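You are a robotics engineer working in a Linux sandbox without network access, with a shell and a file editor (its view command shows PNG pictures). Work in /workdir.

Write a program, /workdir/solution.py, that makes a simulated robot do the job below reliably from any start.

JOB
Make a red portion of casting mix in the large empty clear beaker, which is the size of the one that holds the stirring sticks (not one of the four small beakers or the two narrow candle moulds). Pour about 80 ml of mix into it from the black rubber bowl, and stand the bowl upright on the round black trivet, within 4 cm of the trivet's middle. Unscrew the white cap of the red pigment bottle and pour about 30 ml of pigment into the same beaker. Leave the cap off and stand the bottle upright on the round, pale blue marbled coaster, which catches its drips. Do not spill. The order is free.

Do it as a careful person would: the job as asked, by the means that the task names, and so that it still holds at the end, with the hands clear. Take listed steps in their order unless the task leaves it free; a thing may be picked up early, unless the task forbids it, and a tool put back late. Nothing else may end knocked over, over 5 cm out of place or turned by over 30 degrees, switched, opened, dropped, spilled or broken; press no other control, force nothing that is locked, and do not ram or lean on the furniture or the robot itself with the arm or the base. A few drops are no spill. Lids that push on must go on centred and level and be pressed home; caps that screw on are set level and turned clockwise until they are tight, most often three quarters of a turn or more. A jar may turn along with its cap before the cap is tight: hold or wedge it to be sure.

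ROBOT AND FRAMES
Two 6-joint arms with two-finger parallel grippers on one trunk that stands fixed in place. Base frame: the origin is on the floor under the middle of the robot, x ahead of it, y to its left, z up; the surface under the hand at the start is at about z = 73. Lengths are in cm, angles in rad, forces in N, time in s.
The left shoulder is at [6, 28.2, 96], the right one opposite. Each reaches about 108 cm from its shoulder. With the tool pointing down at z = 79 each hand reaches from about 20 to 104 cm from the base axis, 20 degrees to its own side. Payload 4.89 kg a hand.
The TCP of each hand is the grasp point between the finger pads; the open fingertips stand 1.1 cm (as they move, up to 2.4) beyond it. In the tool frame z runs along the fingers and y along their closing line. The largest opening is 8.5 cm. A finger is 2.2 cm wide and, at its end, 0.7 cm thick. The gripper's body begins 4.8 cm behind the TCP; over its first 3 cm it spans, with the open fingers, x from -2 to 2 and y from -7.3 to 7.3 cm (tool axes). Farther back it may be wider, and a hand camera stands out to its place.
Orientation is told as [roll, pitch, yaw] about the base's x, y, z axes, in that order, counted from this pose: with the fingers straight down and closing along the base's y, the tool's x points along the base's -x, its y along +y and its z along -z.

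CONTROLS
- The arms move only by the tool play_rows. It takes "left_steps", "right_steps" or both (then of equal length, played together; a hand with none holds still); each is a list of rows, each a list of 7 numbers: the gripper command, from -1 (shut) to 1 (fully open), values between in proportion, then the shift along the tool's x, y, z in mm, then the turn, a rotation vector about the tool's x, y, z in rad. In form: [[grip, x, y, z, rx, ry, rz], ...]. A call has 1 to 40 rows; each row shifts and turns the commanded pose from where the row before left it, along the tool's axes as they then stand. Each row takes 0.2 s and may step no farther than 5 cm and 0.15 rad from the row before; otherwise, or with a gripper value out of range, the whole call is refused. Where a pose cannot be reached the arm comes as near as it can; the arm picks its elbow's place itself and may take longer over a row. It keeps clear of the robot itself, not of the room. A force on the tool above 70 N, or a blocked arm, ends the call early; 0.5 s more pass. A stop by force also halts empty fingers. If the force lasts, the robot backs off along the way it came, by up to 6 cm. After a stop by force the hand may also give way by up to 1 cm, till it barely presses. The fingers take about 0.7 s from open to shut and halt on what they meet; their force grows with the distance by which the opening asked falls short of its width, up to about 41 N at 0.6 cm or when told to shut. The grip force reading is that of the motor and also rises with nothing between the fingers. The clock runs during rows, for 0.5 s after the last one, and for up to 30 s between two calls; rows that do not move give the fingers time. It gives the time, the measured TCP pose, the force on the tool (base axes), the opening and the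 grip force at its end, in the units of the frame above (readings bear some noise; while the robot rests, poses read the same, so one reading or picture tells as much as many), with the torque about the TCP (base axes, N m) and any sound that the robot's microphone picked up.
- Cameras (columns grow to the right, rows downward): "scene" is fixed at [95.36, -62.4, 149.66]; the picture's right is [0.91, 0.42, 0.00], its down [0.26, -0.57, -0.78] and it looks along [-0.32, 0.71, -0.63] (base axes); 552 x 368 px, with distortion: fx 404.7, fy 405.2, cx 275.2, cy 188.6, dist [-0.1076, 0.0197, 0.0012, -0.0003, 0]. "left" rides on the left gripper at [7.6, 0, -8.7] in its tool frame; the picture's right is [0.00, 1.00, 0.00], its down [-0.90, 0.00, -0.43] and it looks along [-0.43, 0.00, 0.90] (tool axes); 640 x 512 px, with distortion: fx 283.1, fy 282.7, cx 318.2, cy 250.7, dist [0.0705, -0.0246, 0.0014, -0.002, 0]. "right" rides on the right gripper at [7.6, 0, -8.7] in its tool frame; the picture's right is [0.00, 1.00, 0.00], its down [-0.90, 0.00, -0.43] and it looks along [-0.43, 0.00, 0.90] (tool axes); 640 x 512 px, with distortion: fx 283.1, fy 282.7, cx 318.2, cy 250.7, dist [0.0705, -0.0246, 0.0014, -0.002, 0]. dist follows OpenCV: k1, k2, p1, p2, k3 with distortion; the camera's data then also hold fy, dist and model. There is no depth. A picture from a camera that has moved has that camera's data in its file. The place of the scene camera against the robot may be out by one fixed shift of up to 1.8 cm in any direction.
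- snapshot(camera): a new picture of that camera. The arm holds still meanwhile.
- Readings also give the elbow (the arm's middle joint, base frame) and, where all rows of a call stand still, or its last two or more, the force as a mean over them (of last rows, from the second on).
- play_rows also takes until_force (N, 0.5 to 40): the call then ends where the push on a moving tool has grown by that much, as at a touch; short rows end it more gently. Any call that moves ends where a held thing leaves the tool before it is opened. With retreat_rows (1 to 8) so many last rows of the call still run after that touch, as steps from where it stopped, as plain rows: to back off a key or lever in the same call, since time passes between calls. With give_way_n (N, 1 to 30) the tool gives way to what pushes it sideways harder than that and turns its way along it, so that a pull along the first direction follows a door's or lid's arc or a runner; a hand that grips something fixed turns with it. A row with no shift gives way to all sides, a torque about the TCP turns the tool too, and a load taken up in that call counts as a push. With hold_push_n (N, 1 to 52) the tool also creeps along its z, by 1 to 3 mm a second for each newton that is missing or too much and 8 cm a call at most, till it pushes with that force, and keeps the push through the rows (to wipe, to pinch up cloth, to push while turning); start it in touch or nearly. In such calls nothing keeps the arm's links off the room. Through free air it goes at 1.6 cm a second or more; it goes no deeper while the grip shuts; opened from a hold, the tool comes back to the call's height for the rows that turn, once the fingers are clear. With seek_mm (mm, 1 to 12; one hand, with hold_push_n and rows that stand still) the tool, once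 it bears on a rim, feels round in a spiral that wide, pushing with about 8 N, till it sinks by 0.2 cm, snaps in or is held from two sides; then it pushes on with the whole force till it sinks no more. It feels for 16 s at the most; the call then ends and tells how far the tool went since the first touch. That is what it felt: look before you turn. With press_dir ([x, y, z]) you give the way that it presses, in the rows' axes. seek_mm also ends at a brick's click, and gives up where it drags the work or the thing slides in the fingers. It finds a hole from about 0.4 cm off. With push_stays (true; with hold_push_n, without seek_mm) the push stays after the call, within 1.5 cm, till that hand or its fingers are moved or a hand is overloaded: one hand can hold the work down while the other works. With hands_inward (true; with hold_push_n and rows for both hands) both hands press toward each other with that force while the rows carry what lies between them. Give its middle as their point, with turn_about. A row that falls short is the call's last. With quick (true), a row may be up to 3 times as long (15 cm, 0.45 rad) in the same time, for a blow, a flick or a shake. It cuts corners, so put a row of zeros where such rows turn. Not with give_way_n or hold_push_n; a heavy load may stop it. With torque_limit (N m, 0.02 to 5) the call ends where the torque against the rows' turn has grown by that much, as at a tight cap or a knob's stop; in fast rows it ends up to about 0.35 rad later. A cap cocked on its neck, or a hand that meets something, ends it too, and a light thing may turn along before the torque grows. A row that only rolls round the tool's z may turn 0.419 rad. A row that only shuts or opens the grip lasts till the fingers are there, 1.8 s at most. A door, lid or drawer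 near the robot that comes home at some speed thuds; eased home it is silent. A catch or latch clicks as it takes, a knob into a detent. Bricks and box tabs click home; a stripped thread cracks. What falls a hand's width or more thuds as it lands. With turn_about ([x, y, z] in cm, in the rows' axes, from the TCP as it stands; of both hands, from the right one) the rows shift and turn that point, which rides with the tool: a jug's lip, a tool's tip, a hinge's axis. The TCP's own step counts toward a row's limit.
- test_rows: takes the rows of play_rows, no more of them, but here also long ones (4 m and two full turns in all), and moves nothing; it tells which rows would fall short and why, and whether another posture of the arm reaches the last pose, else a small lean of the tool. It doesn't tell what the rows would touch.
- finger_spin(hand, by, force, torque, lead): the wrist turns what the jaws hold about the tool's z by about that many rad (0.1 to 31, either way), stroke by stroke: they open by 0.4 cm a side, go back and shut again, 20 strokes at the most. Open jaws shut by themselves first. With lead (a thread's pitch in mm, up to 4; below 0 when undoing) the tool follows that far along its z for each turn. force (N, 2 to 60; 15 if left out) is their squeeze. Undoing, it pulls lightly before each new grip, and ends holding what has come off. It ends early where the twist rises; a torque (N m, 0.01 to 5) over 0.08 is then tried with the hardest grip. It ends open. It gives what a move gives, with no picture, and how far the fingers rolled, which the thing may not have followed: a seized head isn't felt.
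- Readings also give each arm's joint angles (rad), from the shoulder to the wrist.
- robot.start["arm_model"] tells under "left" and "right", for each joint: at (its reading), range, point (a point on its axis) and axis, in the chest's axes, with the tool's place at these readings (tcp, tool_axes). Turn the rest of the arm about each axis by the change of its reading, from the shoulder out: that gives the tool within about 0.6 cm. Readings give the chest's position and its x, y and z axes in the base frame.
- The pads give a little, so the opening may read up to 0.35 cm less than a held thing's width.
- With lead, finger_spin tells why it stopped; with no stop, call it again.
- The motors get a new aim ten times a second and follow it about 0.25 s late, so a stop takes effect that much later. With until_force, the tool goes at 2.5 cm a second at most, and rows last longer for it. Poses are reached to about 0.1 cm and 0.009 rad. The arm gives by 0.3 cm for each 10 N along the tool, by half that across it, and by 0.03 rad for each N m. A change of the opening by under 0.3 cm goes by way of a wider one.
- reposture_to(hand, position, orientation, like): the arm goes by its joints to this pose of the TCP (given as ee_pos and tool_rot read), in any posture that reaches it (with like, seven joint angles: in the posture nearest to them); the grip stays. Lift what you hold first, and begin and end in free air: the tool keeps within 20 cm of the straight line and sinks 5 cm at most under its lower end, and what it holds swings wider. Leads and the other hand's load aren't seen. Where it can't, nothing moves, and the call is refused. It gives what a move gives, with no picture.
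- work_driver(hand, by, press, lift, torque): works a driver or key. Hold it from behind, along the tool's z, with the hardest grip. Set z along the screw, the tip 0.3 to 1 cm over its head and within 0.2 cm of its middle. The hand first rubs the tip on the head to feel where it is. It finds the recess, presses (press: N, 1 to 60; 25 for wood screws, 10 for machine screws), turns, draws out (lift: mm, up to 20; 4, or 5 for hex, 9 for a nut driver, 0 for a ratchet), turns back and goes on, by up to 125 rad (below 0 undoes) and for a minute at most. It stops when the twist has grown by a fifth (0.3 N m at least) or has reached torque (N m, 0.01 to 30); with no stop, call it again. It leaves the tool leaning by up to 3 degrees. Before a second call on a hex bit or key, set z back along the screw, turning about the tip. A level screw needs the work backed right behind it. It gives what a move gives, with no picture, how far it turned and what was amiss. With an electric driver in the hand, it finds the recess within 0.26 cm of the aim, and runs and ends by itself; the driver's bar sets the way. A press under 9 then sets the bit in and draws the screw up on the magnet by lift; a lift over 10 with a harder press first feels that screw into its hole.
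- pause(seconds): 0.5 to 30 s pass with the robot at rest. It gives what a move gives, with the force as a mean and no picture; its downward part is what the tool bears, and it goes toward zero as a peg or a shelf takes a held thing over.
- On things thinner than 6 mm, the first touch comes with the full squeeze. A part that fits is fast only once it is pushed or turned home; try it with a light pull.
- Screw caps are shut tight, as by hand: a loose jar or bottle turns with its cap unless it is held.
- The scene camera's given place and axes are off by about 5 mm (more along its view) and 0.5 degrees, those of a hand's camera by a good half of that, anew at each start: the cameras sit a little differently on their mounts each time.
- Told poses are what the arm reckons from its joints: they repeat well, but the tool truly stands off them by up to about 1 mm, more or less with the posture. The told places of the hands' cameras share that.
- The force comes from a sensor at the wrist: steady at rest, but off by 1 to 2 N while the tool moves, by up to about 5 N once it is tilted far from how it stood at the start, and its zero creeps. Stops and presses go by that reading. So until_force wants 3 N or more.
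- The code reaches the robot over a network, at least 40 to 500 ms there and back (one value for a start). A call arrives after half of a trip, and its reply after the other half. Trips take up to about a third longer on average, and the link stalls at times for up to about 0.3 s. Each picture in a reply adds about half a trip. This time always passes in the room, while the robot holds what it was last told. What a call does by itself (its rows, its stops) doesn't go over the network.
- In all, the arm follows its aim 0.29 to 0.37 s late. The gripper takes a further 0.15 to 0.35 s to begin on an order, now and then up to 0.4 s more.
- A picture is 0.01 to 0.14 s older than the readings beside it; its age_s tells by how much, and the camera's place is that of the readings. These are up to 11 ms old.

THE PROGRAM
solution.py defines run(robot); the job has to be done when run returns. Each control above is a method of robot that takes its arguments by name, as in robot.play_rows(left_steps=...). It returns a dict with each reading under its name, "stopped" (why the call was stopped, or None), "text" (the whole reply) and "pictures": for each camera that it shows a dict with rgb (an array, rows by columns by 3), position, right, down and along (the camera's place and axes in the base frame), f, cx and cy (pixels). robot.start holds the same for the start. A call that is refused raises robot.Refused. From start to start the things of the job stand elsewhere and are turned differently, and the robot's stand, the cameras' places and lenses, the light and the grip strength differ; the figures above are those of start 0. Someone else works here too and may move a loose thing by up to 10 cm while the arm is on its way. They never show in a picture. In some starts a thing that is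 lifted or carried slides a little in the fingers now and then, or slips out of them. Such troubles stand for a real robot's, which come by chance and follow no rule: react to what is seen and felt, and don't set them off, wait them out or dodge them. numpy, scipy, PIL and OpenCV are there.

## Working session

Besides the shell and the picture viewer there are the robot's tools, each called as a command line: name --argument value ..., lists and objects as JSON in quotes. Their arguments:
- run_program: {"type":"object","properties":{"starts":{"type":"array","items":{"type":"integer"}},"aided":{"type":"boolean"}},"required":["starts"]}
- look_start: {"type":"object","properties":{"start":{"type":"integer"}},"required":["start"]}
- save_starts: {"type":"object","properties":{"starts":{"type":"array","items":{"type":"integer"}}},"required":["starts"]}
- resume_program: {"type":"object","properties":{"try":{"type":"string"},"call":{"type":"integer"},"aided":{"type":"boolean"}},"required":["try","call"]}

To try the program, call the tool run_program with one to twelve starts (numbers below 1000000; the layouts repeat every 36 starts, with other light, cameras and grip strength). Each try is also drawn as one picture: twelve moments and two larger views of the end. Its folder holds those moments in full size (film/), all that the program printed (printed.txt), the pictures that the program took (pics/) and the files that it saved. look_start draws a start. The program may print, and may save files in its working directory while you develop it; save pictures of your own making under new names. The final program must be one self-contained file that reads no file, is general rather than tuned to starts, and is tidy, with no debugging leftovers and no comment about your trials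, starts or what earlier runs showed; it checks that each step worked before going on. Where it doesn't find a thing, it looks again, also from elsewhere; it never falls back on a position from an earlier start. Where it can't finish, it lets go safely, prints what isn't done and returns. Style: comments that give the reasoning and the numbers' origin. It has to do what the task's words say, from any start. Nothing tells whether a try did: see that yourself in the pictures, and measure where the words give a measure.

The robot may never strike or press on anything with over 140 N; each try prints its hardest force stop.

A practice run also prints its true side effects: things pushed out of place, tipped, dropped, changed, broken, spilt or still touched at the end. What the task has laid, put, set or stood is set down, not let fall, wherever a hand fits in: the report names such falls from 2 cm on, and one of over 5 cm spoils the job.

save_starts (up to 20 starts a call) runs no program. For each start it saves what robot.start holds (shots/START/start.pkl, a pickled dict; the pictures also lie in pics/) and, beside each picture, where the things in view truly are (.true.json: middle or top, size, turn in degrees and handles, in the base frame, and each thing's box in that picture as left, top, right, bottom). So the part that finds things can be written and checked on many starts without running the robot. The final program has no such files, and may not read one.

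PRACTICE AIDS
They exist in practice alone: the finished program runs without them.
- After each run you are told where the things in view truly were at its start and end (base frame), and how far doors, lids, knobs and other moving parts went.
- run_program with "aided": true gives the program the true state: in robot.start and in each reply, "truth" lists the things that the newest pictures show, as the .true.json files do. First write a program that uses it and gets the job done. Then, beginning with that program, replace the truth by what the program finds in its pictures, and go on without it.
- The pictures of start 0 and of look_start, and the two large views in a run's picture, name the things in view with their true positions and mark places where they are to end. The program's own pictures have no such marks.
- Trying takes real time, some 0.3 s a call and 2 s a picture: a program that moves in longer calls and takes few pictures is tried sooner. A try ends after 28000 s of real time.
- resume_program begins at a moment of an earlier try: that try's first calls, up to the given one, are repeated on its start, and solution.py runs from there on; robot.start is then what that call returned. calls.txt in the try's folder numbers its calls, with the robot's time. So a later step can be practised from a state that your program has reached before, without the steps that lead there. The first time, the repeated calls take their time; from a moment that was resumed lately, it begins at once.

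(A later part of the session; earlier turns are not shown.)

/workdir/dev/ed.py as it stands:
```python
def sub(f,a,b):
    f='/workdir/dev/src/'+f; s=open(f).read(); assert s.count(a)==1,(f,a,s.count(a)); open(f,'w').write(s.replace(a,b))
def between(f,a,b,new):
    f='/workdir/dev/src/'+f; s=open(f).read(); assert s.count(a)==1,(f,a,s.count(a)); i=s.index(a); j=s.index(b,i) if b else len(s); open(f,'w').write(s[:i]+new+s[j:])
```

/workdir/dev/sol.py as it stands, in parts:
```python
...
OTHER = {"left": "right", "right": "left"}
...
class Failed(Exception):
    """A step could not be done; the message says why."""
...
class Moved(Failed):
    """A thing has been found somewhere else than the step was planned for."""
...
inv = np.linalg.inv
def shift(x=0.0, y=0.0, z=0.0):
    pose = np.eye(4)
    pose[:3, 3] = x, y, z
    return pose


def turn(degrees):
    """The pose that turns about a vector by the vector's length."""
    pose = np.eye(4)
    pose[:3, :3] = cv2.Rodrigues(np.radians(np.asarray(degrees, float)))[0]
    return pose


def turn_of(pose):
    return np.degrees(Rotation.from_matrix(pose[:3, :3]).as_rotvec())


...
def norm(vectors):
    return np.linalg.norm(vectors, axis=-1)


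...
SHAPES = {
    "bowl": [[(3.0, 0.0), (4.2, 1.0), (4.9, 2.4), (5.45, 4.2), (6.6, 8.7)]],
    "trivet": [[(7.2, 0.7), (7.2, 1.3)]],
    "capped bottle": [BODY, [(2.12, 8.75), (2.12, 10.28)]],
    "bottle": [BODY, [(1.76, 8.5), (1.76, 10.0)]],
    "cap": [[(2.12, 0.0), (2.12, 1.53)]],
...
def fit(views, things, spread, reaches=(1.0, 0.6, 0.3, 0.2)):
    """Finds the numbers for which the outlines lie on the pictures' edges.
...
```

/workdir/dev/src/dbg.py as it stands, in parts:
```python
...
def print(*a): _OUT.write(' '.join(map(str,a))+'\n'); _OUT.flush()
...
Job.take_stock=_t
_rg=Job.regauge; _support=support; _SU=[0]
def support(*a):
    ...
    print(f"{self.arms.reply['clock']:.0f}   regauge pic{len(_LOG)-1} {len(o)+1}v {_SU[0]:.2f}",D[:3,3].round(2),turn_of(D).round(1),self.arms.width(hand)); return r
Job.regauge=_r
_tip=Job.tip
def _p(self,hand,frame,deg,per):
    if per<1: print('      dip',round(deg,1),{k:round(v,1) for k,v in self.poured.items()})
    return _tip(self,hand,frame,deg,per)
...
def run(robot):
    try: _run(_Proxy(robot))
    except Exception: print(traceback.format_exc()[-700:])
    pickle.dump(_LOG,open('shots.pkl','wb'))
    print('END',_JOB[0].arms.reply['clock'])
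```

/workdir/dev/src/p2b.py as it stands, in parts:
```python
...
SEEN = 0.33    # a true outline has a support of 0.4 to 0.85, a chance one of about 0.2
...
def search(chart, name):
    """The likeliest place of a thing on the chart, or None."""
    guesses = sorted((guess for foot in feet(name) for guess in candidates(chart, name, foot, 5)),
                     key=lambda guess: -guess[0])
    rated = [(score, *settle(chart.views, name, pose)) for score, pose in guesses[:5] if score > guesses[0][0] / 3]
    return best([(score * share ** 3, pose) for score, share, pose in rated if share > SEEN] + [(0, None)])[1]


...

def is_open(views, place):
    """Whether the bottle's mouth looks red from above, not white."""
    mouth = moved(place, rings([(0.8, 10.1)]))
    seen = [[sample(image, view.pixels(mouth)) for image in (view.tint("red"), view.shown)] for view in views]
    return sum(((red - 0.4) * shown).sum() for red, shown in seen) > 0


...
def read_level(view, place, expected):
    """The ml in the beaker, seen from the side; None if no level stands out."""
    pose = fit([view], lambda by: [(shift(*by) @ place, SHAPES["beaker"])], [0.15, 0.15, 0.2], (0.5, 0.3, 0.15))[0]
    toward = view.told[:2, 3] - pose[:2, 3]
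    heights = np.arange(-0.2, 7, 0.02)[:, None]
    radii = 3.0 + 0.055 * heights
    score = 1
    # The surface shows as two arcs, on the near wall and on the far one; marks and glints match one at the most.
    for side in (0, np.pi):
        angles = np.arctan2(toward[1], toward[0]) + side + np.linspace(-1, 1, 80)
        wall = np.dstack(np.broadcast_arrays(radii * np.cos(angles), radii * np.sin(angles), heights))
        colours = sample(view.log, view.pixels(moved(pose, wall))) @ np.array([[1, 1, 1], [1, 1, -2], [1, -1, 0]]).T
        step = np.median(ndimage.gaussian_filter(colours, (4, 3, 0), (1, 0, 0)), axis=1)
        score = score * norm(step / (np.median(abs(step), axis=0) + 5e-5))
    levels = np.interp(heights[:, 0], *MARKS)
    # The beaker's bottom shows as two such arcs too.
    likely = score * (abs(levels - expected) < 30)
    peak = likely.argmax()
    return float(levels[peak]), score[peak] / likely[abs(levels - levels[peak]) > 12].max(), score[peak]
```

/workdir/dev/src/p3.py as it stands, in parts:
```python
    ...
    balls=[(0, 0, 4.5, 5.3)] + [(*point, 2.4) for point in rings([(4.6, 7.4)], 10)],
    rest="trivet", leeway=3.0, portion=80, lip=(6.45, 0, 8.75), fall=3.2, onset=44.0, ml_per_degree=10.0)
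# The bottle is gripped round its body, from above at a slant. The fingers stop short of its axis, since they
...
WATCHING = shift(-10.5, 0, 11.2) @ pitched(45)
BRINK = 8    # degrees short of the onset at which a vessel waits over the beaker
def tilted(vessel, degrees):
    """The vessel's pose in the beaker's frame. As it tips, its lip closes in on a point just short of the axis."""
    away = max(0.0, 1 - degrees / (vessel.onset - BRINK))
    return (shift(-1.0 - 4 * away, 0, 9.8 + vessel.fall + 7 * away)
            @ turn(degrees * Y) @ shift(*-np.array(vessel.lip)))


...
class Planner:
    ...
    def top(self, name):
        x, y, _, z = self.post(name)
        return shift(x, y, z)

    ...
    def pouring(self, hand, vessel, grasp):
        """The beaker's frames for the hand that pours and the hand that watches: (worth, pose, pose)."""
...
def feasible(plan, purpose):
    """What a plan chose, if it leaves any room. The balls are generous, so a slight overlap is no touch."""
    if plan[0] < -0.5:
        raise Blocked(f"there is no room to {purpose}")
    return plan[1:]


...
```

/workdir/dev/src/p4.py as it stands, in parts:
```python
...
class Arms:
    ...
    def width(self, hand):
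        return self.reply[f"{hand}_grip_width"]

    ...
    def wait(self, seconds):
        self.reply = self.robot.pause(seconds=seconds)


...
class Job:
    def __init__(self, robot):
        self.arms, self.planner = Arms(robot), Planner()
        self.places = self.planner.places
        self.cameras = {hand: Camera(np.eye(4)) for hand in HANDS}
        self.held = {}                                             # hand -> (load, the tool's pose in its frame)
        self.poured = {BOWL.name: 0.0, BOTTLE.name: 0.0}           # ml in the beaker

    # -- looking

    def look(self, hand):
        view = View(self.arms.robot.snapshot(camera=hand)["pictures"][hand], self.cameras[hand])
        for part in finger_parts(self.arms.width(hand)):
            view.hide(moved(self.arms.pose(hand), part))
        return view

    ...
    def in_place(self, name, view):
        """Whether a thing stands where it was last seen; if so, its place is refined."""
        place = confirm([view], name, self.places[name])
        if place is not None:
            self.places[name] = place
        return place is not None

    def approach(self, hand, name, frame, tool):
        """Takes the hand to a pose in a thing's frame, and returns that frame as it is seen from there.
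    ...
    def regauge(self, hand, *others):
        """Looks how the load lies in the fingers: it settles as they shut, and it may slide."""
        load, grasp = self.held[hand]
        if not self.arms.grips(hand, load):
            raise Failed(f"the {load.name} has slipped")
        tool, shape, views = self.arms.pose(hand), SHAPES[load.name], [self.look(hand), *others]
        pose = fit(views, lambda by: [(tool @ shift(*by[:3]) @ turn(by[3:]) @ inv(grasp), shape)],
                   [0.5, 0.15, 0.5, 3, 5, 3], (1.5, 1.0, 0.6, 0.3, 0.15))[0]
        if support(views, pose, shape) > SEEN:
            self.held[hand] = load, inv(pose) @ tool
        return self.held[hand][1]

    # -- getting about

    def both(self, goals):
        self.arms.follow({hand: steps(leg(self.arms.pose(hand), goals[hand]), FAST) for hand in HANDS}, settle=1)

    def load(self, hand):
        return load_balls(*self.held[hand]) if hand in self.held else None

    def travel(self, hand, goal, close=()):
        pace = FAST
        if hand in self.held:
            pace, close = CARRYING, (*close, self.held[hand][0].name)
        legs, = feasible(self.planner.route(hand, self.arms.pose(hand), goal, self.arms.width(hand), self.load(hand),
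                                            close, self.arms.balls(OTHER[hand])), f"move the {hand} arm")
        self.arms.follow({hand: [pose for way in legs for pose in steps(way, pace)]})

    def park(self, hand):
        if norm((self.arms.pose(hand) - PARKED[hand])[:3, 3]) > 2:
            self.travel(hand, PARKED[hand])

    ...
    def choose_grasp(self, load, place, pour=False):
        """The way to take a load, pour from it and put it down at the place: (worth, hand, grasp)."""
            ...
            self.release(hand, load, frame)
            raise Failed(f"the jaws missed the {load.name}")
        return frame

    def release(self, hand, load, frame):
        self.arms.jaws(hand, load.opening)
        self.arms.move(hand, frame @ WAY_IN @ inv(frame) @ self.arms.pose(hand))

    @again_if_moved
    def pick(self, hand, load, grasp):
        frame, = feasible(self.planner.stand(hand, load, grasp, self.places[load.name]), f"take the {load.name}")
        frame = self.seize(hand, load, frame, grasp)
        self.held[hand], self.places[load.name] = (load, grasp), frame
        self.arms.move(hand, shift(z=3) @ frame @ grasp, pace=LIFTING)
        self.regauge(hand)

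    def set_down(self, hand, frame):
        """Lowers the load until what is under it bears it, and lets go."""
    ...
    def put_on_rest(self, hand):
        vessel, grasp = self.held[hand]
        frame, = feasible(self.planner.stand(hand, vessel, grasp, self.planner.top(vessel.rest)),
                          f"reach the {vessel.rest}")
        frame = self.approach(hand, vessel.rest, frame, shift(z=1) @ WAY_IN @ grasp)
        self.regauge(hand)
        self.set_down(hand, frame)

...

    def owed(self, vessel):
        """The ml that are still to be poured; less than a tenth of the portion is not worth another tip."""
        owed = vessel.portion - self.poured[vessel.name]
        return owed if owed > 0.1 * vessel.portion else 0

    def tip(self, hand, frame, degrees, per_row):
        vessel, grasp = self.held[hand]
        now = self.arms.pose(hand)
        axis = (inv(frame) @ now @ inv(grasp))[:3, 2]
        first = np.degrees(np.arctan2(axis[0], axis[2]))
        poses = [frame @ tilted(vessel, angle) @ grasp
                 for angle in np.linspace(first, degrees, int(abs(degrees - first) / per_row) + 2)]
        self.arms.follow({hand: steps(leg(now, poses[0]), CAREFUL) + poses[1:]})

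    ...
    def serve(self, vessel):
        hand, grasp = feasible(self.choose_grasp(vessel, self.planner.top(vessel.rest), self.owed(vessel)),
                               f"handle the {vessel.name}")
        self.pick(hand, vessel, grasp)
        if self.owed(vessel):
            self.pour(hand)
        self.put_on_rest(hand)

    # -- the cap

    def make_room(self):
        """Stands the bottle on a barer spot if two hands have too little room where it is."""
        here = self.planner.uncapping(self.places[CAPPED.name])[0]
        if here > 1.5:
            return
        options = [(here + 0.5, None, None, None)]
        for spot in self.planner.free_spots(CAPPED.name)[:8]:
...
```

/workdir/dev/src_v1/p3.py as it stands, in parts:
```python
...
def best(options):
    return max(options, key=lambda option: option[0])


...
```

View /workdir/dev/m.png

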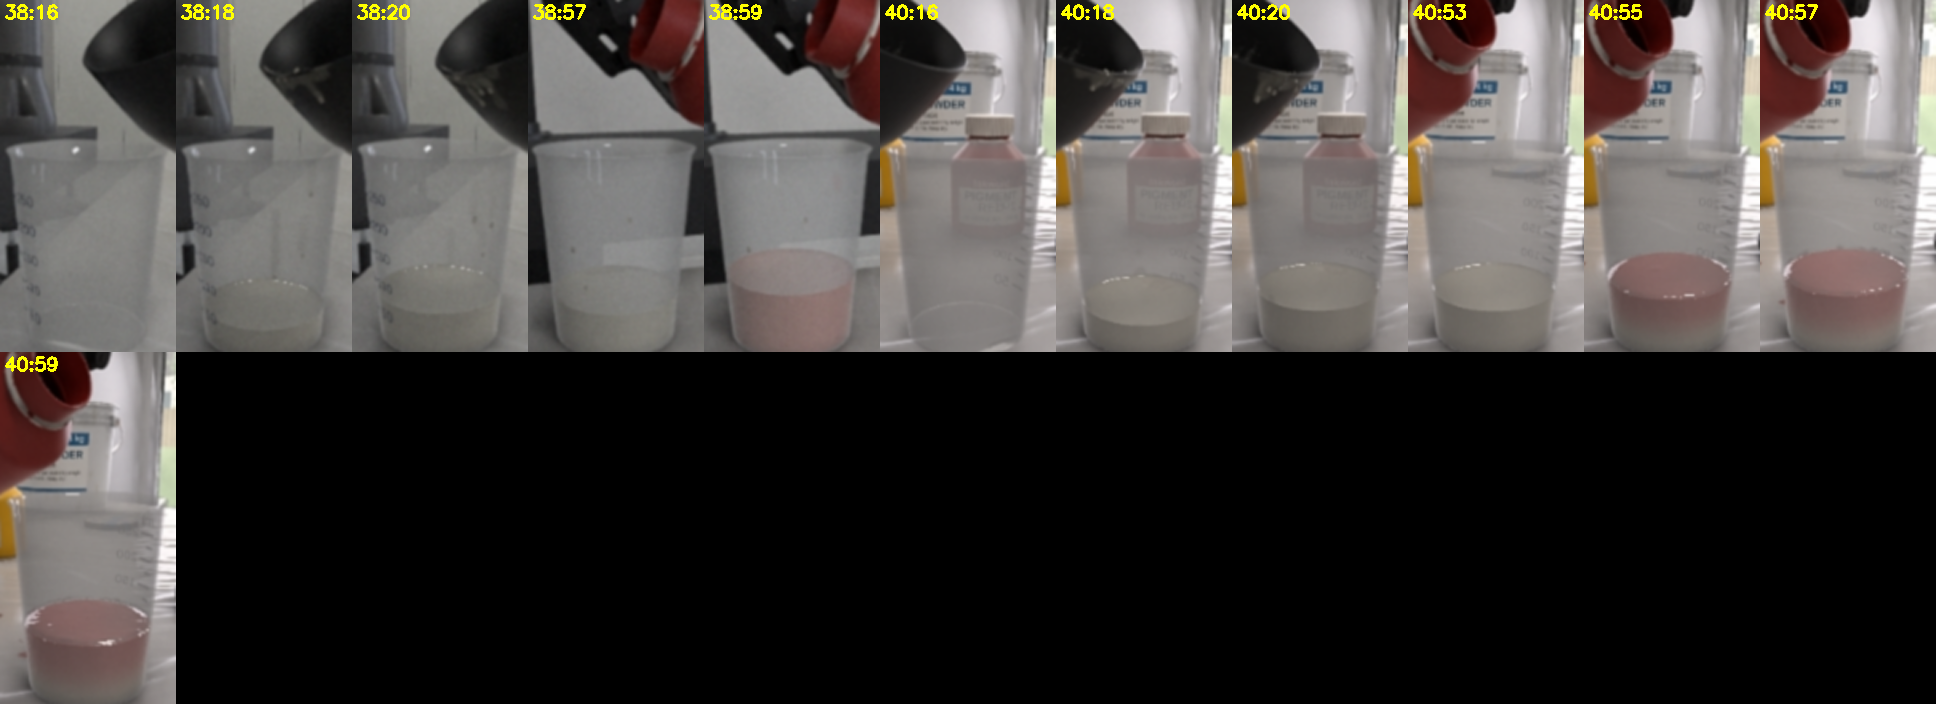

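```bash
cd /workdir/dev; python3 - <<'E'
from ed import *
sub('p3.py','fall=3.2, onset=44.0, ml_per_degree=10.0','fall=3.3, onset=42.8, ml_per_degree=8.8')
between('p2b.py','    return float(levels[peak])',None,'''    clear = likely[peak] > 2 * likely[abs(levels - levels[peak]) > 12].max()
    return levels[peak] if clear else None
''')
sub('p2b.py','''def is_open(''','''def in_hand(views, name, tool, grasp):
    """The tool's pose in the frame of the thing that it holds, last known as grasp; None if that is not seen."""
    def trial(start, spread, reaches):
        pose = fit(views, lambda by: [(tool @ start @ shift(*by[:3]) @ turn(by[3:]) @ inv(grasp), SHAPES[name])],
                   spread, reaches)[0]
        return support(views, pose, SHAPES[name]), inv(pose) @ tool

    kept = trial(np.eye(4), [0.15, 0.15, 0.15, 1, 1, 1], (0.5, 0.3, 0.15))
    # Between the pads a thing can slide along x and z, and swing about y.
    slid = best(trial(turn(degrees * Y), [0.6, 0.15, 0.6, 3, 6, 3], (2.0, 1.2, 0.6, 0.3, 0.15))
                for degrees in (0, -15, 15))
    # Tilt and distance look alike in an outline, so the looser fit has to be clearly the better one.
    share, grasp = slid if slid[0] > kept[0] + 0.12 else kept
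    return grasp if share > SEEN else None


def is_open(''')
between('p4.py','        tool, shape, views = self.arms.pose(hand), SHAPES','    # -- getting about','''        grasp = in_hand([self.look(hand), *others], load.name, self.arms.pose(hand), grasp)
        if grasp is not None:
            self.held[hand] = load, grasp
        return grasp is not None

''')
sub('p4.py','''           # ml in the beaker
''','''           # ml in the beaker
        self.measured_out = set()                                  # the vessels whose portion is poured
''')
between('p4.py','    def owed(self','    def tip(','')
between('p4.py','''    @again_if_moved
    def pour(''','    # -- the cap','''    def gauge(self, hand):
        """Checks the beaker and the hold on the vessel, and returns the ml in the beaker."""
        self.arms.wait(1.5)    # for the last drops to fall and the surface to calm
        view, expected = self.look(OTHER[hand]), sum(self.poured.values())
        if not self.in_place("beaker", view):
            raise Moved("the beaker keeps being moved")
        if not self.regauge(hand, view):
            raise Failed(f"the {self.held[hand][0].name} lies askew in the fingers")
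        level = read_level(view, self.places["beaker"], expected) if expected else None
        return expected if level is None else level

    def measure_out(self, hand, frame):
        """Tips the vessel in a few dips, each a little farther, and has the other hand read the level between."""
        vessel, _ = self.held[hand]
        name, brink = vessel.name, vessel.onset - BRINK
        self.tip(hand, frame, brink, 3.0)
        level, running = self.gauge(hand), False
        degrees = vessel.onset + self.poured[name] / vessel.ml_per_degree
        for _ in range(8):
            farther = (vessel.portion - self.poured[name]) / vessel.ml_per_degree
            if farther < 0.5:    # the arm is no finer than that
                self.measured_out.add(name)
                return
            if not running:
                # Until something has run, the tilt is known to 3 degrees only.
                farther = min(farther, max(farther - 3.5, 1))
            degrees += farther
            booked = self.poured[name]
            self.poured[name] += farther * vessel.ml_per_degree    # this stands if the level cannot be read
            self.tip(hand, frame, degrees, 0.7)
            self.arms.wait(2.5)    # by then the stream has stopped
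            self.tip(hand, frame, brink, 2.0)
            gain = self.gauge(hand) - level
            level, self.poured[name], running = level + gain, booked + gain, running or gain > 4
        raise Failed(f"too little runs out of the {name}")

    @again_if_moved
    def pour(self, hand):
        (vessel, grasp), watcher = self.held[hand], OTHER[hand]
        frame, seat = feasible(self.planner.pouring(hand, vessel, grasp), "pour")
        self.park(watcher)
        self.travel(hand, frame @ tilted(vessel, 0) @ grasp, ("beaker",))
        frame[:3, 3] = self.approach(watcher, "beaker", seat, WATCHING)[:3, 3]
        self.regauge(hand)
        try:
            self.measure_out(hand, frame)
        finally:
            self.tip(hand, frame, 0, 3.0)
        self.park(watcher)

    def serve(self, vessel):
        pour = vessel.name not in self.measured_out
        hand, grasp = feasible(self.choose_grasp(vessel, self.planner.top(vessel.rest), pour),
                               f"handle the {vessel.name}")
        self.pick(hand, vessel, grasp)
        if pour:
            self.pour(hand)
        self.put_on_rest(hand)

''')
sub('p4.py','''            if self.owed(vessel):
                left.append((f"pour {self.owed(vessel):.0f} ml from the {vessel.name}", serve))
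''','''            if vessel.name not in self.measured_out:
                left.append((f"pour {vessel.portion - self.poured[vessel.name]:.0f} ml from the {vessel.name}", serve))
''')
between('dbg.py','_rg=Job.regauge','Job.regauge=_r','''_rg=Job.regauge; _support=support; _SU=[]
def support(*a):
    _SU.append(_support(*a)); return _SU[-1]
def _r(self,hand,*o):
    g=self.held[hand][1]; r=_rg(self,hand,*o); D=inv(g)@self.held[hand][1]
    print(f"{self.arms.reply['clock']:.0f}   regauge pic{len(_LOG)-1} {len(o)+1}v {_SU[-4]:.2f} {max(_SU[-3:]):.2f}",D[:3,3].round(2),turn_of(D).round(1),self.arms.width(hand),'' if r else 'NONE','SLID' if norm(D[:3,3])>.45 or norm(turn_of(D))>3 else ''); return r
''')
sub('dbg.py',"print('END',_JOB[0].arms.reply['clock'])","print('END',_JOB[0].arms.reply['clock'],{k:round(float(v),1) for k,v in _JOB[0].poured.items()})")
sub('dbg.py',"{k:round(v,1) for k,v in self.poured.items()}","''")
E
./build.sh; cat > rep.py <<'E'
import sys,glob,re
for d in sorted(glob.glob(f'/workdir/runs/{sys.argv[1]}*'),key=lambda d:int(d.split('start')[1])):
    out=[]; pour=''; strokes=0; low={}
    for l in open(d+'/log.txt'):
        l=' '.join(l.split())
        if m:=re.search(r'confirm pic(\d+) (.*) (\d\.\d\d) ',l):
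            if 'NONE' in l or float(m[3])<.45: out.append(l)
        elif l.startswith('dip'): pour+=' '+l.split()[1]+':'
        elif 'read_level' in l: pour+=l.split('->')[1].split('.')[0].strip().join(['' if pour.endswith(':') else ' (','' if pour.endswith(':') else ')'])
        elif m:=re.search(r'regauge pic\d+ \dv (\S+) (\S+)',l):
            if 'NONE' in l or 'SLID' in l or max(float(m[1]),float(m[2]))<.45: out.append(l)
        elif l.startswith('stock'):
            if not l.startswith('stock []'): out.append(l[:60])
            for n,s in re.findall(r'([a-z]+)\[[^\]]+\](\d\.\d\d)',l):
                if float(s)<.42: out.append(f'stock {n} {s}')
        elif l.startswith('STOP'):
            if 'changed by as much' in l or 'changed by as muc' in l: strokes+=1
            else: out.append(l[:200])
        elif ' > ' in l:
            if 'put_at' in l: out.append('put_at')
        elif l.startswith('END'): end=l
        elif l!='Done.': out.append(l[:200])
    print('==',d.split('/')[-1],end.replace("'",''),pour,'stops',strokes); 
    if out: print('   ',' | '.join(out[:int(sys.argv[2]) if len(sys.argv)>2 else 14]))
E
```

```text
(no output)
```

run_program --starts '[41,43,49,51,54,57,65,66]' --aided true

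```text
start 41: the program ran to its end; ended at 501 s after 217 calls; force stops 0; side effects: none; picture: runs/012_start41/film.png
truly, at the start (base frame, cm): rubber mixing bowl middle [92.2, 0.4, 80.3], turned -88.0 degrees; large beaker middle [60.8, 17.6, 77.9], turned -122.0 degrees; trivet top [59.9, -13.0, 74.4], turned -160.0 degrees; pigment bottle middle [72.0, 20.0, 78.0], turned -90.0 degrees; blue marbled coaster middle [104.5, 18.1, 73.5], turned -22.0 degrees; red pigment cap middle [72.0, 20.0, 82.5], turned -90.0 degrees; trivet middle [59.9, -13.0, 73.7], turned -160.0 degrees; yellow pigment cap middle [82.0, 31.5, 82.5], turned -80.0 degrees; blue pigment cap middle [82.5, 41.5, 82.5], turned -95.0 degrees; pigment bottle middle [82.0, 31.5, 78.0], turned -80.0 degrees; pigment bottle middle [82.5, 41.5, 78.0], turned -95.0 degrees; small beaker middle [80.0, 50.8, 76.7], turned -80.0 degrees; power button middle [81.8, -4.4, 74.8], slid to -0.0 (shut 0.0, open 0.1); stirring stick middle [82.8, -31.2, 80.4], turned -143.0 degrees; stirring stick middle [81.9, -32.5, 80.4], turned -111.0 degrees; stirring stick middle [81.8, -33.9, 80.4], turned -81.0 degrees
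truly, at the end (base frame, cm): rubber mixing bowl middle [59.8, -13.0, 78.8], turned -151.0 degrees; large beaker middle [60.8, 17.6, 77.9], turned -122.0 degrees; pigment bottle middle [104.6, 18.0, 79.0], turned 125.0 degrees; blue marbled coaster middle [104.5, 18.1, 73.5], turned -22.0 degrees
truly, parts that move: power button slides from 0 (shut) to 1 (open) mm: -0 at the start, -0 to -0 on the way, -0 at the end; tare button slides from 0 (shut) to 1 (open) mm: -0 at the start, -0 to -0 on the way, -0 at the end; timer button slides from 0 (shut) to 1 (open) mm: -0 at the start, -0 to -0 on the way, -0 at the end; unit button slides from 0 (shut) to 1 (open) mm: -0 at the start, -0 to -0 on the way, -0 at the end

start 43: the program ran to its end; ended at 534 s after 216 calls; force stops 0; side effects: none; picture: runs/012_start43/film.png
truly, at the start (base frame, cm): rubber mixing bowl middle [87.2, 0.4, 80.3], turned -88.0 degrees; large beaker middle [49.1, 4.6, 77.9], turned -128.0 degrees; trivet top [51.6, -18.3, 74.4], turned 8.0 degrees; pigment bottle middle [67.3, -4.8, 78.0], turned -37.0 degrees; blue marbled coaster middle [82.3, 17.5, 73.5], turned -109.0 degrees; yellow pigment cap middle [77.0, 31.5, 82.5], turned -80.0 degrees; red pigment cap middle [67.3, -4.8, 82.5], turned -37.0 degrees; trivet middle [51.6, -18.3, 73.7], turned 8.0 degrees; blue pigment cap middle [77.5, 41.5, 82.5], turned -95.0 degrees; pigment bottle middle [77.0, 31.5, 78.0], turned -80.0 degrees; stirring stick middle [76.9, -32.5, 80.4], turned -111.0 degrees; stirring stick middle [77.8, -31.2, 80.4], turned -143.0 degrees; stirring stick middle [76.8, -33.9, 80.4], turned -81.0 degrees; stirring stick middle [79.1, -30.7, 80.4], turned -174.0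 degrees; stirring stick middle [77.4, -35.3, 80.4], turned -50.0 degrees; pigment bottle middle [77.5, 41.5, 78.0], turned -95.0 degrees
truly, at the end (base frame, cm): rubber mixing bowl middle [51.4, -18.4, 78.8], turned -128.0 degrees; large beaker middle [49.0, 4.6, 77.9], turned -128.0 degrees; pigment bottle middle [82.4, 17.6, 79.0], turned 104.0 degrees; blue marbled coaster middle [82.3, 17.5, 73.5], turned -109.0 degrees; blue pigment cap middle [77.5, 41.5, 82.5], turned -95.0 degrees; tabbed wick middle [71.6, -57.7, 74.0], turned 91.0 degrees; small beaker middle [75.0, 50.8, 76.7], turned -80.0 degrees; pillar candle mould middle [75.0, -44.0, 78.0], turned -90.0 degrees; stirring stick middle [77.4, -35.3, 80.4], turned -50.0 degrees; stirring stick middle [76.8, -33.9, 80.4], turned -81.0 degrees; yellow pigment cap middle [77.0, 31.5, 82.5], turned -80.0 degrees; tabbed wick middle [74.0, -57.9, 74.0], turned 90.0 degrees; small beaker middle [76.1, 58.8, 76.7], turned -105.0 degrees; tabbed wick middle [72.8, -59.2, 74.0], turned -91.0 degrees; stirring stick middle [78.5, -36.1, 80.4], turned -21.0 degrees; stirring stick middle [76.9, -32.5, 80.4], turned -111.0 degrees
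truly, parts that move: timer button slides from 0 (shut) to 1 (open) mm: -0 at the start, -0 to -0 on the way, -0 at the end; power button slides from 0 (shut) to 1 (open) mm: -0 at the start, -0 to -0 on the way, -0 at the end; unit button slides from 0 (shut) to 1 (open) mm: -0 at the start, -0 to -0 on the way, -0 at the end; tare button slides from 0 (shut) to 1 (open) mm: -0 at the start, -0 to -0 on the way, -0 at the end

start 49: the program ran to its end; ended at 505 s after 217 calls; force stops 0; side effects: none; picture: runs/012_start49/film.png
truly, at the start (base frame, cm): rubber mixing bowl middle [92.2, -9.6, 80.3], turned -88.0 degrees; large beaker middle [70.2, 10.5, 77.9], turned 65.0 degrees; trivet top [64.2, -48.9, 74.4], turned 61.0 degrees; pigment bottle middle [82.3, 8.0, 78.0], turned 171.0 degrees; blue marbled coaster middle [99.5, 12.1, 73.5], turned 147.0 degrees; yellow pigment cap middle [82.0, 21.5, 82.5], turned -80.0 degrees; red pigment cap middle [82.3, 8.0, 82.5], turned 171.0 degrees
truly, at the end (base frame, cm): rubber mixing bowl middle [64.3, -48.7, 78.8], turned -85.0 degrees; large beaker middle [70.2, 10.5, 77.9], turned 65.0 degrees; trivet top [64.2, -48.9, 74.4], turned 61.0 degrees; pigment bottle middle [99.5, 11.9, 79.0], turned -34.0 degrees; blue marbled coaster middle [99.5, 12.1, 73.5], turned 147.0 degrees; trivet middle [64.2, -48.9, 73.7], turned 61.0 degrees; dial middle [64.0, 78.0, 77.8], turned to 0.0 degrees (shut 0.0, open 355.0)
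truly, parts that move: dial turns from 0 (shut) to 355 (open) degrees: 0 at the start, 0 to 0 on the way, 0 at the end; power button slides from 0 (shut) to 1 (open) mm: -0 at the start, -0 to -0 on the way, -0 at the end; tare button slides from 0 (shut) to 1 (open) mm: -0 at the start, -0 to -0 on the way, -0 at the end; timer button slides from 0 (shut) to 1 (open) mm: -0 at the start, -0 to -0 on the way, -0 at the end; unit button slides from 0 (shut) to 1 (open) mm: -0 at the start, -0 to -0 on the way, -0 at the end; pail handle turns from 122 (shut) to 0 (open) degrees: 122 at the start, 122 to 122 on the way, 122 at the end

start 51: the program ran to its end; ended at 441 s after 203 calls; force stops 0; side effects: none; picture: runs/012_start51/film.png
truly, at the start (base frame, cm): rubber mixing bowl middle [57.8, 9.6, 80.3], turned 92.0 degrees; large beaker middle [91.1, -13.1, 77.9], turned -109.0 degrees; trivet top [91.3, 11.8, 74.4], turned 89.0 degrees; pigment bottle middle [64.0, -6.1, 78.0], turned 46.0 degrees; blue marbled coaster middle [33.4, -16.4, 73.5], turned 70.0 degrees; steel measuring jug middle [51.2, 27.2, 79.9], turned 114.0 degrees; blue pigment cap middle [67.5, -31.5, 82.5], turned 85.0 degrees; yellow pigment cap middle [68.0, -21.5, 82.5], turned 100.0 degrees; ribbed scale mat middle [57.6, 9.5, 75.8], turned 92.0 degrees; red pigment cap middle [64.0, -6.1, 82.5], turned 46.0 degrees; digital scale middle [60.5, 9.7, 74.3], turned 92.0 degrees; tare button middle [66.6, 14.7, 75.1], slid to -0.0 (shut 0.0, open 0.1); power button middle [68.2, 14.4, 74.8], slid to -0.0 (shut 0.0, open 0.1); unit button middle [66.9, 5.2, 75.1], slid to -0.0 (shut 0.0, open 0.1); timer button middle [68.5, 5.6, 74.8], slid to -0.0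 (shut 0.0, open 0.1); pigment bottle middle [67.5, -31.5, 78.0], turned 85.0 degrees
truly, at the end (base frame, cm): rubber mixing bowl middle [91.4, 11.8, 78.8], turned 17.0 degrees; large beaker middle [91.1, -13.1, 77.9], turned -109.0 degrees; pigment bottle middle [33.6, -16.8, 79.0], turned -167.0 degrees; blue marbled coaster middle [33.4, -16.4, 73.5], turned 70.0 degrees; red jar lid middle [46.5, 53.0, 81.2], turned 70.0 degrees; yellow jar lid middle [37.0, 56.5, 81.2], turned 65.0 degrees; pail handle middle [28.6, -48.3, 84.9], turned to 122.0 degrees (shut 122.0, open 0.0); powder pail middle [35.0, -46.0, 82.5], turned 110.0 degrees; orange jar lid middle [47.5, 62.0, 81.2], turned 82.0 degrees; wax pellet jar middle [46.5, 53.0, 77.3], turned 70.0 degrees; green jar lid middle [38.0, 65.5, 81.2], turned 90.0 degrees; wax pellet jar middle [37.0, 56.5, 77.3], turned 65.0 degrees; stirring stick middle [62.9, 44.4, 80.4], turned -110.0 degrees; stirring stick middle [62.8, 43.1, 80.4], turned -81.0 degrees; stirring stick middle [63.8, 45.7, 80.4], turned -142.0 degrees; wax pellet jar middle [47.5, 62.0, 77.3], turned 82.0 degrees
truly, parts that move: tare button slides from 0 (shut) to 1 (open) mm: -0 at the start, -0 to -0 on the way, -0 at the end; power button slides from 0 (shut) to 1 (open) mm: -0 at the start, -0 to -0 on the way, -0 at the end; unit button slides from 0 (shut) to 1 (open) mm: -0 at the start, -0 to -0 on the way, -0 at the end; timer button slides from 0 (shut) to 1 (open) mm: -0 at the start, -0 to -0 on the way, -0 at the end; pail handle turns from 122 (shut) to 0 (open) degrees: 122 at the start, 122 to 122 on the way, 122 at the end

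start 54: the program ran to its end; ended at 455 s after 216 calls; force stops 0; side effects: none; picture: runs/012_start54/film.png
truly, at the start (base frame, cm): rubber mixing bowl middle [92.2, 0.4, 80.3], turned -88.0 degrees; large beaker middle [68.5, 22.9, 77.9], turned -17.0 degrees; trivet top [62.4, -12.9, 74.4], turned 121.0 degrees; pigment bottle middle [89.3, 12.7, 78.0], turned 3.0 degrees; blue marbled coaster middle [94.1, 25.7, 73.5], turned 146.0 degrees; trivet middle [62.4, -12.9, 73.7], turned 121.0 degrees
truly, at the end (base frame, cm): rubber mixing bowl middle [62.4, -12.7, 78.8], turned -175.0 degrees; large beaker middle [68.5, 22.9, 77.9], turned -17.0 degrees; pigment bottle middle [94.2, 25.8, 79.0], turned 151.0 degrees; blue marbled coaster middle [94.1, 25.7, 73.5], turned 146.0 degrees
truly, parts that move: timer button slides from 0 (shut) to 1 (open) mm: -0 at the start, -0 to -0 on the way, -0 at the end; power button slides from 0 (shut) to 1 (open) mm: -0 at the start, -0 to -0 on the way, -0 at the end; unit button slides from 0 (shut) to 1 (open) mm: -0 at the start, -0 to -0 on the way, -0 at the end; tare button slides from 0 (shut) to 1 (open) mm: -0 at the start, -0 to -0 on the way, -0 at the end

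start 57: the program ran to its end; ended at 477 s after 223 calls; force stops 0; side effects: none; picture: runs/012_start57/film.png
truly, at the start (base frame, cm): rubber mixing bowl middle [87.2, -4.6, 80.3], turned -88.0 degrees; large beaker middle [56.8, 2.9, 77.9], turned -66.0 degrees; trivet top [52.5, -20.3, 74.4], turned -39.0 degrees; pigment bottle middle [80.9, 14.8, 78.0], turned -41.0 degrees; blue marbled coaster middle [96.4, 12.9, 73.5], turned -128.0 degrees; yellow pigment cap middle [77.0, 26.5, 82.5], turned -80.0 degrees; trivet middle [52.5, -20.3, 73.7], turned -39.0 degrees; blue pigment cap middle [77.5, 36.5, 82.5], turned -95.0 degrees; stirring stick middle [77.8, -36.2, 80.4], turned -143.0 degrees; power button middle [76.8, -9.4, 74.8], slid to -0.0 (shut 0.0, open 0.1); stirring stick middle [79.1, -35.7, 80.4], turned -174.0 degrees; stirring stick middle [76.9, -37.5, 80.4], turned -111.0 degrees; tare button middle [78.4, -9.7, 75.1], slid to -0.0 (shut 0.0, open 0.1); stirring stick middle [80.5, -36.0, 80.4], turned 158.0 degrees; stirring stick middle [76.8, -38.9, 80.4], turned -81.0 degrees; stirring stick middle [81.7, -36.8, 80.4], turned 128.0 degrees
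truly, at the end (base frame, cm): rubber mixing bowl middle [52.4, -20.4, 78.8], turned -138.0 degrees; large beaker middle [56.8, 2.9, 77.9], turned -66.0 degrees; trivet top [52.5, -20.3, 74.4], turned -39.0 degrees; pigment bottle middle [96.4, 12.8, 79.0], turned -171.0 degrees; blue marbled coaster middle [96.4, 12.9, 73.5], turned -128.0 degrees; stirring stick middle [76.8, -38.9, 80.4], turned -81.0 degrees; pillar candle mould middle [75.0, -49.0, 78.0], turned -90.0 degrees; stirring stick middle [77.4, -40.3, 80.4], turned -50.0 degrees; blue pigment cap middle [77.5, 36.5, 82.5], turned -95.0 degrees; stirring stick middle [76.9, -37.5, 80.4], turned -111.0 degrees; small beaker middle [75.0, 45.8, 76.7], turned -80.0 degrees; stirring stick middle [78.5, -41.1, 80.4], turned -21.0 degrees; tabbed wick middle [71.6, -62.7, 74.0], turned 91.0 degrees; small beaker middle [76.1, 53.8, 76.7], turned -105.0 degrees; stirring stick middle [77.8, -36.2, 80.4], turned -143.0 degrees; stirring stick middle [79.9, -41.2, 80.4], turned 8.0 degrees
truly, parts that move: power button slides from 0 (shut) to 1 (open) mm: -0 at the start, -0 to -0 on the way, -0 at the end; tare button slides from 0 (shut) to 1 (open) mm: -0 at the start, -0 to -0 on the way, -0 at the end; timer button slides from 0 (shut) to 1 (open) mm: -0 at the start, -0 to -0 on the way, -0 at the end; unit button slides from 0 (shut) to 1 (open) mm: -0 at the start, -0 to -0 on the way, -0 at the end

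start 65: the program ran to its end; ended at 472 s after 217 calls; force stops 0; side effects: none; picture: runs/012_start65/film.png
truly, at the start (base frame, cm): rubber mixing bowl middle [57.8, -0.4, 80.3], turned 92.0 degrees; large beaker middle [95.7, 6.4, 77.9], turned -76.0 degrees; trivet top [84.3, 24.3, 74.4], turned 149.0 degrees; pigment bottle middle [77.1, -28.2, 78.0], turned 176.0 degrees; blue marbled coaster middle [32.6, -21.6, 73.5], turned 100.0 degrees; yellow pigment cap middle [68.0, -31.5, 82.5], turned 100.0 degrees; steel measuring jug middle [51.2, 17.3, 79.9], turned 114.0 degrees; blue pigment cap middle [67.5, -41.5, 82.5], turned 85.0 degrees; red pigment cap middle [77.1, -28.2, 82.5], turned 176.0 degrees; pigment bottle middle [68.0, -31.5, 78.0], turned 100.0 degrees; ribbed scale mat middle [57.6, -0.4, 75.8], turned 92.0 degrees; stirring stick middle [64.5, 31.0, 80.4], turned -22.0 degrees; stirring stick middle [63.3, 31.8, 80.4], turned -52.0 degrees; stirring stick middle [65.8, 30.7, 80.4], turned 7.0 degrees; tare button middle [66.6, 4.7, 75.1], slid to -0.0 (shut 0.0, open 0.1); stirring stick middle [62.8, 33.1, 80.4], turned -81.0 degrees
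truly, at the end (base frame, cm): rubber mixing bowl middle [84.3, 24.3, 78.8], turned 143.0 degrees; large beaker middle [95.7, 6.4, 77.9], turned -76.0 degrees; trivet top [84.3, 24.3, 74.4], turned 149.0 degrees; pigment bottle middle [32.6, -21.8, 79.0], turned -135.0 degrees; blue marbled coaster middle [32.6, -21.6, 73.5], turned 100.0 degrees; orange jar lid middle [47.5, 52.0, 81.2], turned 82.0 degrees; red jar lid middle [46.5, 43.0, 81.2], turned 70.0 degrees; yellow jar lid middle [37.0, 46.5, 81.2], turned 65.0 degrees; green jar lid middle [38.0, 55.5, 81.2], turned 90.0 degrees; powder pail middle [35.0, -56.0, 82.5], turned 110.0 degrees; pail handle middle [28.6, -58.3, 84.9], turned to 122.0 degrees (shut 122.0, open 0.0); wax pellet jar middle [47.5, 52.0, 77.3], turned 82.0 degrees; wax pellet jar middle [46.5, 43.0, 77.3], turned 70.0 degrees; blue jar lid middle [27.0, 51.0, 81.2], turned 75.0 degrees; wax pellet jar middle [37.0, 46.5, 77.3], turned 65.0 degrees; wax pellet jar middle [38.0, 55.5, 77.3], turned 90.0 degrees
truly, parts that move: tare button slides from 0 (shut) to 1 (open) mm: -0 at the start, -0 to -0 on the way, -0 at the end; unit button slides from 0 (shut) to 1 (open) mm: -0 at the start, -0 to -0 on the way, -0 at the end; power button slides from 0 (shut) to 1 (open) mm: -0 at the start, -0 to -0 on the way, -0 at the end; timer button slides from 0 (shut) to 1 (open) mm: -0 at the start, -0 to -0 on the way, -0 at the end; pail handle turns from 122 (shut) to 0 (open) degrees: 122 at the start, 122 to 122 on the way, 122 at the end

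start 66: the program ran to its end; ended at 445 s after 202 calls; force stops 0; side effects: none; picture: runs/012_start66/film.png
truly, at the start (base frame, cm): rubber mixing bowl middle [92.2, -4.6, 80.3], turned -88.0 degrees; large beaker middle [68.5, -11.5, 77.9], turned -68.0 degrees; trivet top [65.3, -37.0, 74.4], turned -97.0 degrees; pigment bottle middle [76.7, 13.4, 78.0], turned 162.0 degrees; blue marbled coaster middle [92.1, 26.7, 73.5], turned -172.0 degrees; stirring stick middle [81.9, -37.5, 80.4], turned -111.0 degrees; stirring stick middle [82.8, -36.2, 80.4], turned -143.0 degrees; stirring stick middle [81.8, -38.9, 80.4], turned -81.0 degrees; trivet middle [65.3, -37.0, 73.7], turned -97.0 degrees; stirring stick middle [84.1, -35.7, 80.4], turned -174.0 degrees; stirring stick middle [82.4, -40.3, 80.4], turned -50.0 degrees; stirring stick middle [85.5, -36.0, 80.4], turned 158.0 degrees; stirring stick middle [83.5, -41.1, 80.4], turned -21.0 degrees; stirring stick middle [86.7, -36.8, 80.4], turned 128.0 degrees; stirring stick middle [84.9, -41.2, 80.4], turned 8.0 degrees; stirring stick middle [87.2, -38.1, 80.4], turned 99.0 degrees
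truly, at the end (base frame, cm): rubber mixing bowl middle [65.2, -37.1, 78.8], turned -159.0 degrees; large beaker middle [68.5, -11.5, 77.9], turned -68.0 degrees; pigment bottle middle [92.1, 26.4, 79.0], turned 60.0 degrees; blue marbled coaster middle [92.1, 26.7, 73.5], turned -172.0 degrees; trivet middle [65.3, -37.0, 73.7], turned -97.0 degrees
truly, parts that move: power button slides from 0 (shut) to 1 (open) mm: -0 at the start, -0 to -0 on the way, -0 at the end; tare button slides from 0 (shut) to 1 (open) mm: -0 at the start, -0 to -0 on the way, -0 at the end; timer button slides from 0 (shut) to 1 (open) mm: -0 at the start, -0 to -0 on the way, -0 at the end; unit button slides from 0 (shut) to 1 (open) mm: -0 at the start, -0 to -0 on the way, -0 at the end
```

```bash
cd /workdir/dev; python3 rep.py 012
```

```text
== 012_start41 END 500.5 {bowl: 79.4, bottle: 32.0}  48.4:49 51.8:79 (75) 80.0:97 81.6:107 stops 8
    41 confirm pic10 bowl 0.77 [ 0.22 -0.17] | 66 confirm pic13 beaker 0.66 [ 0.04 -0.02] | 126 confirm pic23 trivet 0.79 [ 0.04 -0.05] | put_at | 237 confirm pic41 capped bottle 0.74 [ 0.01 -0. ] | 458 confirm pic65 coaster 0.74 [ 0.03 -0.01] | 458 regauge pic66 1v 0.39 0.86 [-0.42 0.06 -0.54] [ 0.3 1.7 -0.5] 6.53 SLID
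== 012_start43 END 534.2 {bowl: 80.1, bottle: 31.2}  48.4:50 51.7:80 (72) 80.0:82 84.2:103 stops 8
    46 confirm pic10 bowl 0.77 [ 0.26 -0.19] | 135 confirm pic23 trivet 0.88 [ 0.04 -0.12] | put_at | 215 regauge pic38 1v 0.78 0.91 [ 0.28 -0.03 -0.06] [-0.1 -6. -0.2] 6.73 SLID | 247 confirm pic41 capped bottle 0.65 [ 0.03 -0.19] | 416 confirm pic56 beaker 0.47 [ 0.04 -0. ] | 482 confirm pic64 coaster 0.76 [ 0.01 -0.02]
== 012_start49 END 505.1 {bowl: 82.0, bottle: 30.2}  48.4:53 51.4:81 (78) 80.0:101 81.5:108 stops 8
    66 confirm pic13 beaker 0.65 [ 0.19 -0.15] | 129 regauge pic24 1v 0.23 0.73 [-0.13 -0.06 -1. ] [-1. -0.2 0. ] 0.29 SLID | put_at | 459 confirm pic65 coaster 0.70 [ 0.06 -0.02] | stock beaker 0.37
== 012_start51 END 440.8 {bowl: 82.0, bottle: 30.3}  48.4:57 51.0:81 (80) 80.0:90 84.3:111 stops 7
    120 confirm pic23 trivet 0.78 [ 0.01 -0.01] | 172 confirm pic36 capped bottle 0.76 [ 0.16 -0.12] | 316 confirm pic49 bottle 0.75 [ 0.07 -0.05] | 352 confirm pic54 beaker 0.58 [ 0.03 -0.06] | 365 confirm pic56 beaker 0.54 [ 0.04 -0.05] | 380 confirm pic58 beaker 0.55 [ 0.01 -0.01] | 402 regauge pic62 1v 0.68 0.82 [-0.1 -0.08 0.04] [ 0.8 -3.9 -0.1] 6.72 SLID
== 012_start54 END 454.6 {bowl: 78.8, bottle: 29.6}  48.4:49 51.8:78 (80) 80.0:89 84.5:110 stops 8
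    61 confirm pic13 beaker 0.66 [ 0.13 -0.21] | 163 confirm pic35 capped bottle 0.78 [ 0.06 -0.05] | put_at | 355 confirm pic55 beaker 0.44 [ 0.27 -0.15]
== 012_start57 END 476.7 {bowl: 76.9, bottle: 31.5}  48.4:47 52.1:76 (77) 80.0:85 84.6:105 85.1:109 stops 8
    39 confirm pic10 bowl 0.79 [ 0.16 -0.14] | 116 confirm pic23 trivet 0.93 [ 0.01 -0.1 ] | 163 confirm pic35 capped bottle 0.66 [ 0.05 -0.01] | put_at | 216 confirm pic41 capped bottle 0.75 [ 0.28 -0.19] | 360 confirm pic55 beaker 0.61 [ 0.21 -0.15] | 415 confirm pic64 beaker 0.60 [ 0.02 -0.05] | 437 confirm pic67 coaster 0.68 [ 0.02 -0.01]
== 012_start65 END 471.8 {bowl: 79.4, bottle: 32.9}  48.4:48 52.0:79 (80) 80.0:89 84.3:113 stops 8
    62 confirm pic13 beaker 0.82 [ 0.02 -0.06] | 115 confirm pic22 trivet 0.71 [ 0.01 -0.03] | 166 confirm pic35 capped bottle 0.69 [ 0.04 -0.07] | put_at | 208 confirm pic39 capped bottle 0.75 [ 0.12 -0.1 ] | 370 regauge pic57 1v 0.70 0.83 [-0.08 -0.12 0.14] [ 0.4 -3.2 -0.1] 6.53 SLID | 428 confirm pic64 coaster 0.74 [ 0.13 -0.06] | stock coaster 0.38
== 012_start66 END 445.2 {bowl: 80.7, bottle: 28.2}  48.4:46 52.2:80 (78) 80.0:87 84.5:106 stops 7
    120 confirm pic22 trivet 0.44 [0.05 0.12] | 124 confirm pic23 trivet 0.84 [ 0.02 -0.08] | tight handle the bottle 0.66 | 340 confirm pic51 beaker 0.63 [ 0.11 -0.12] | 366 confirm pic56 beaker 0.60 [ 0.03 -0.1 ] | tight reach the coaster 0.52 | stock beaker 0.41
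```

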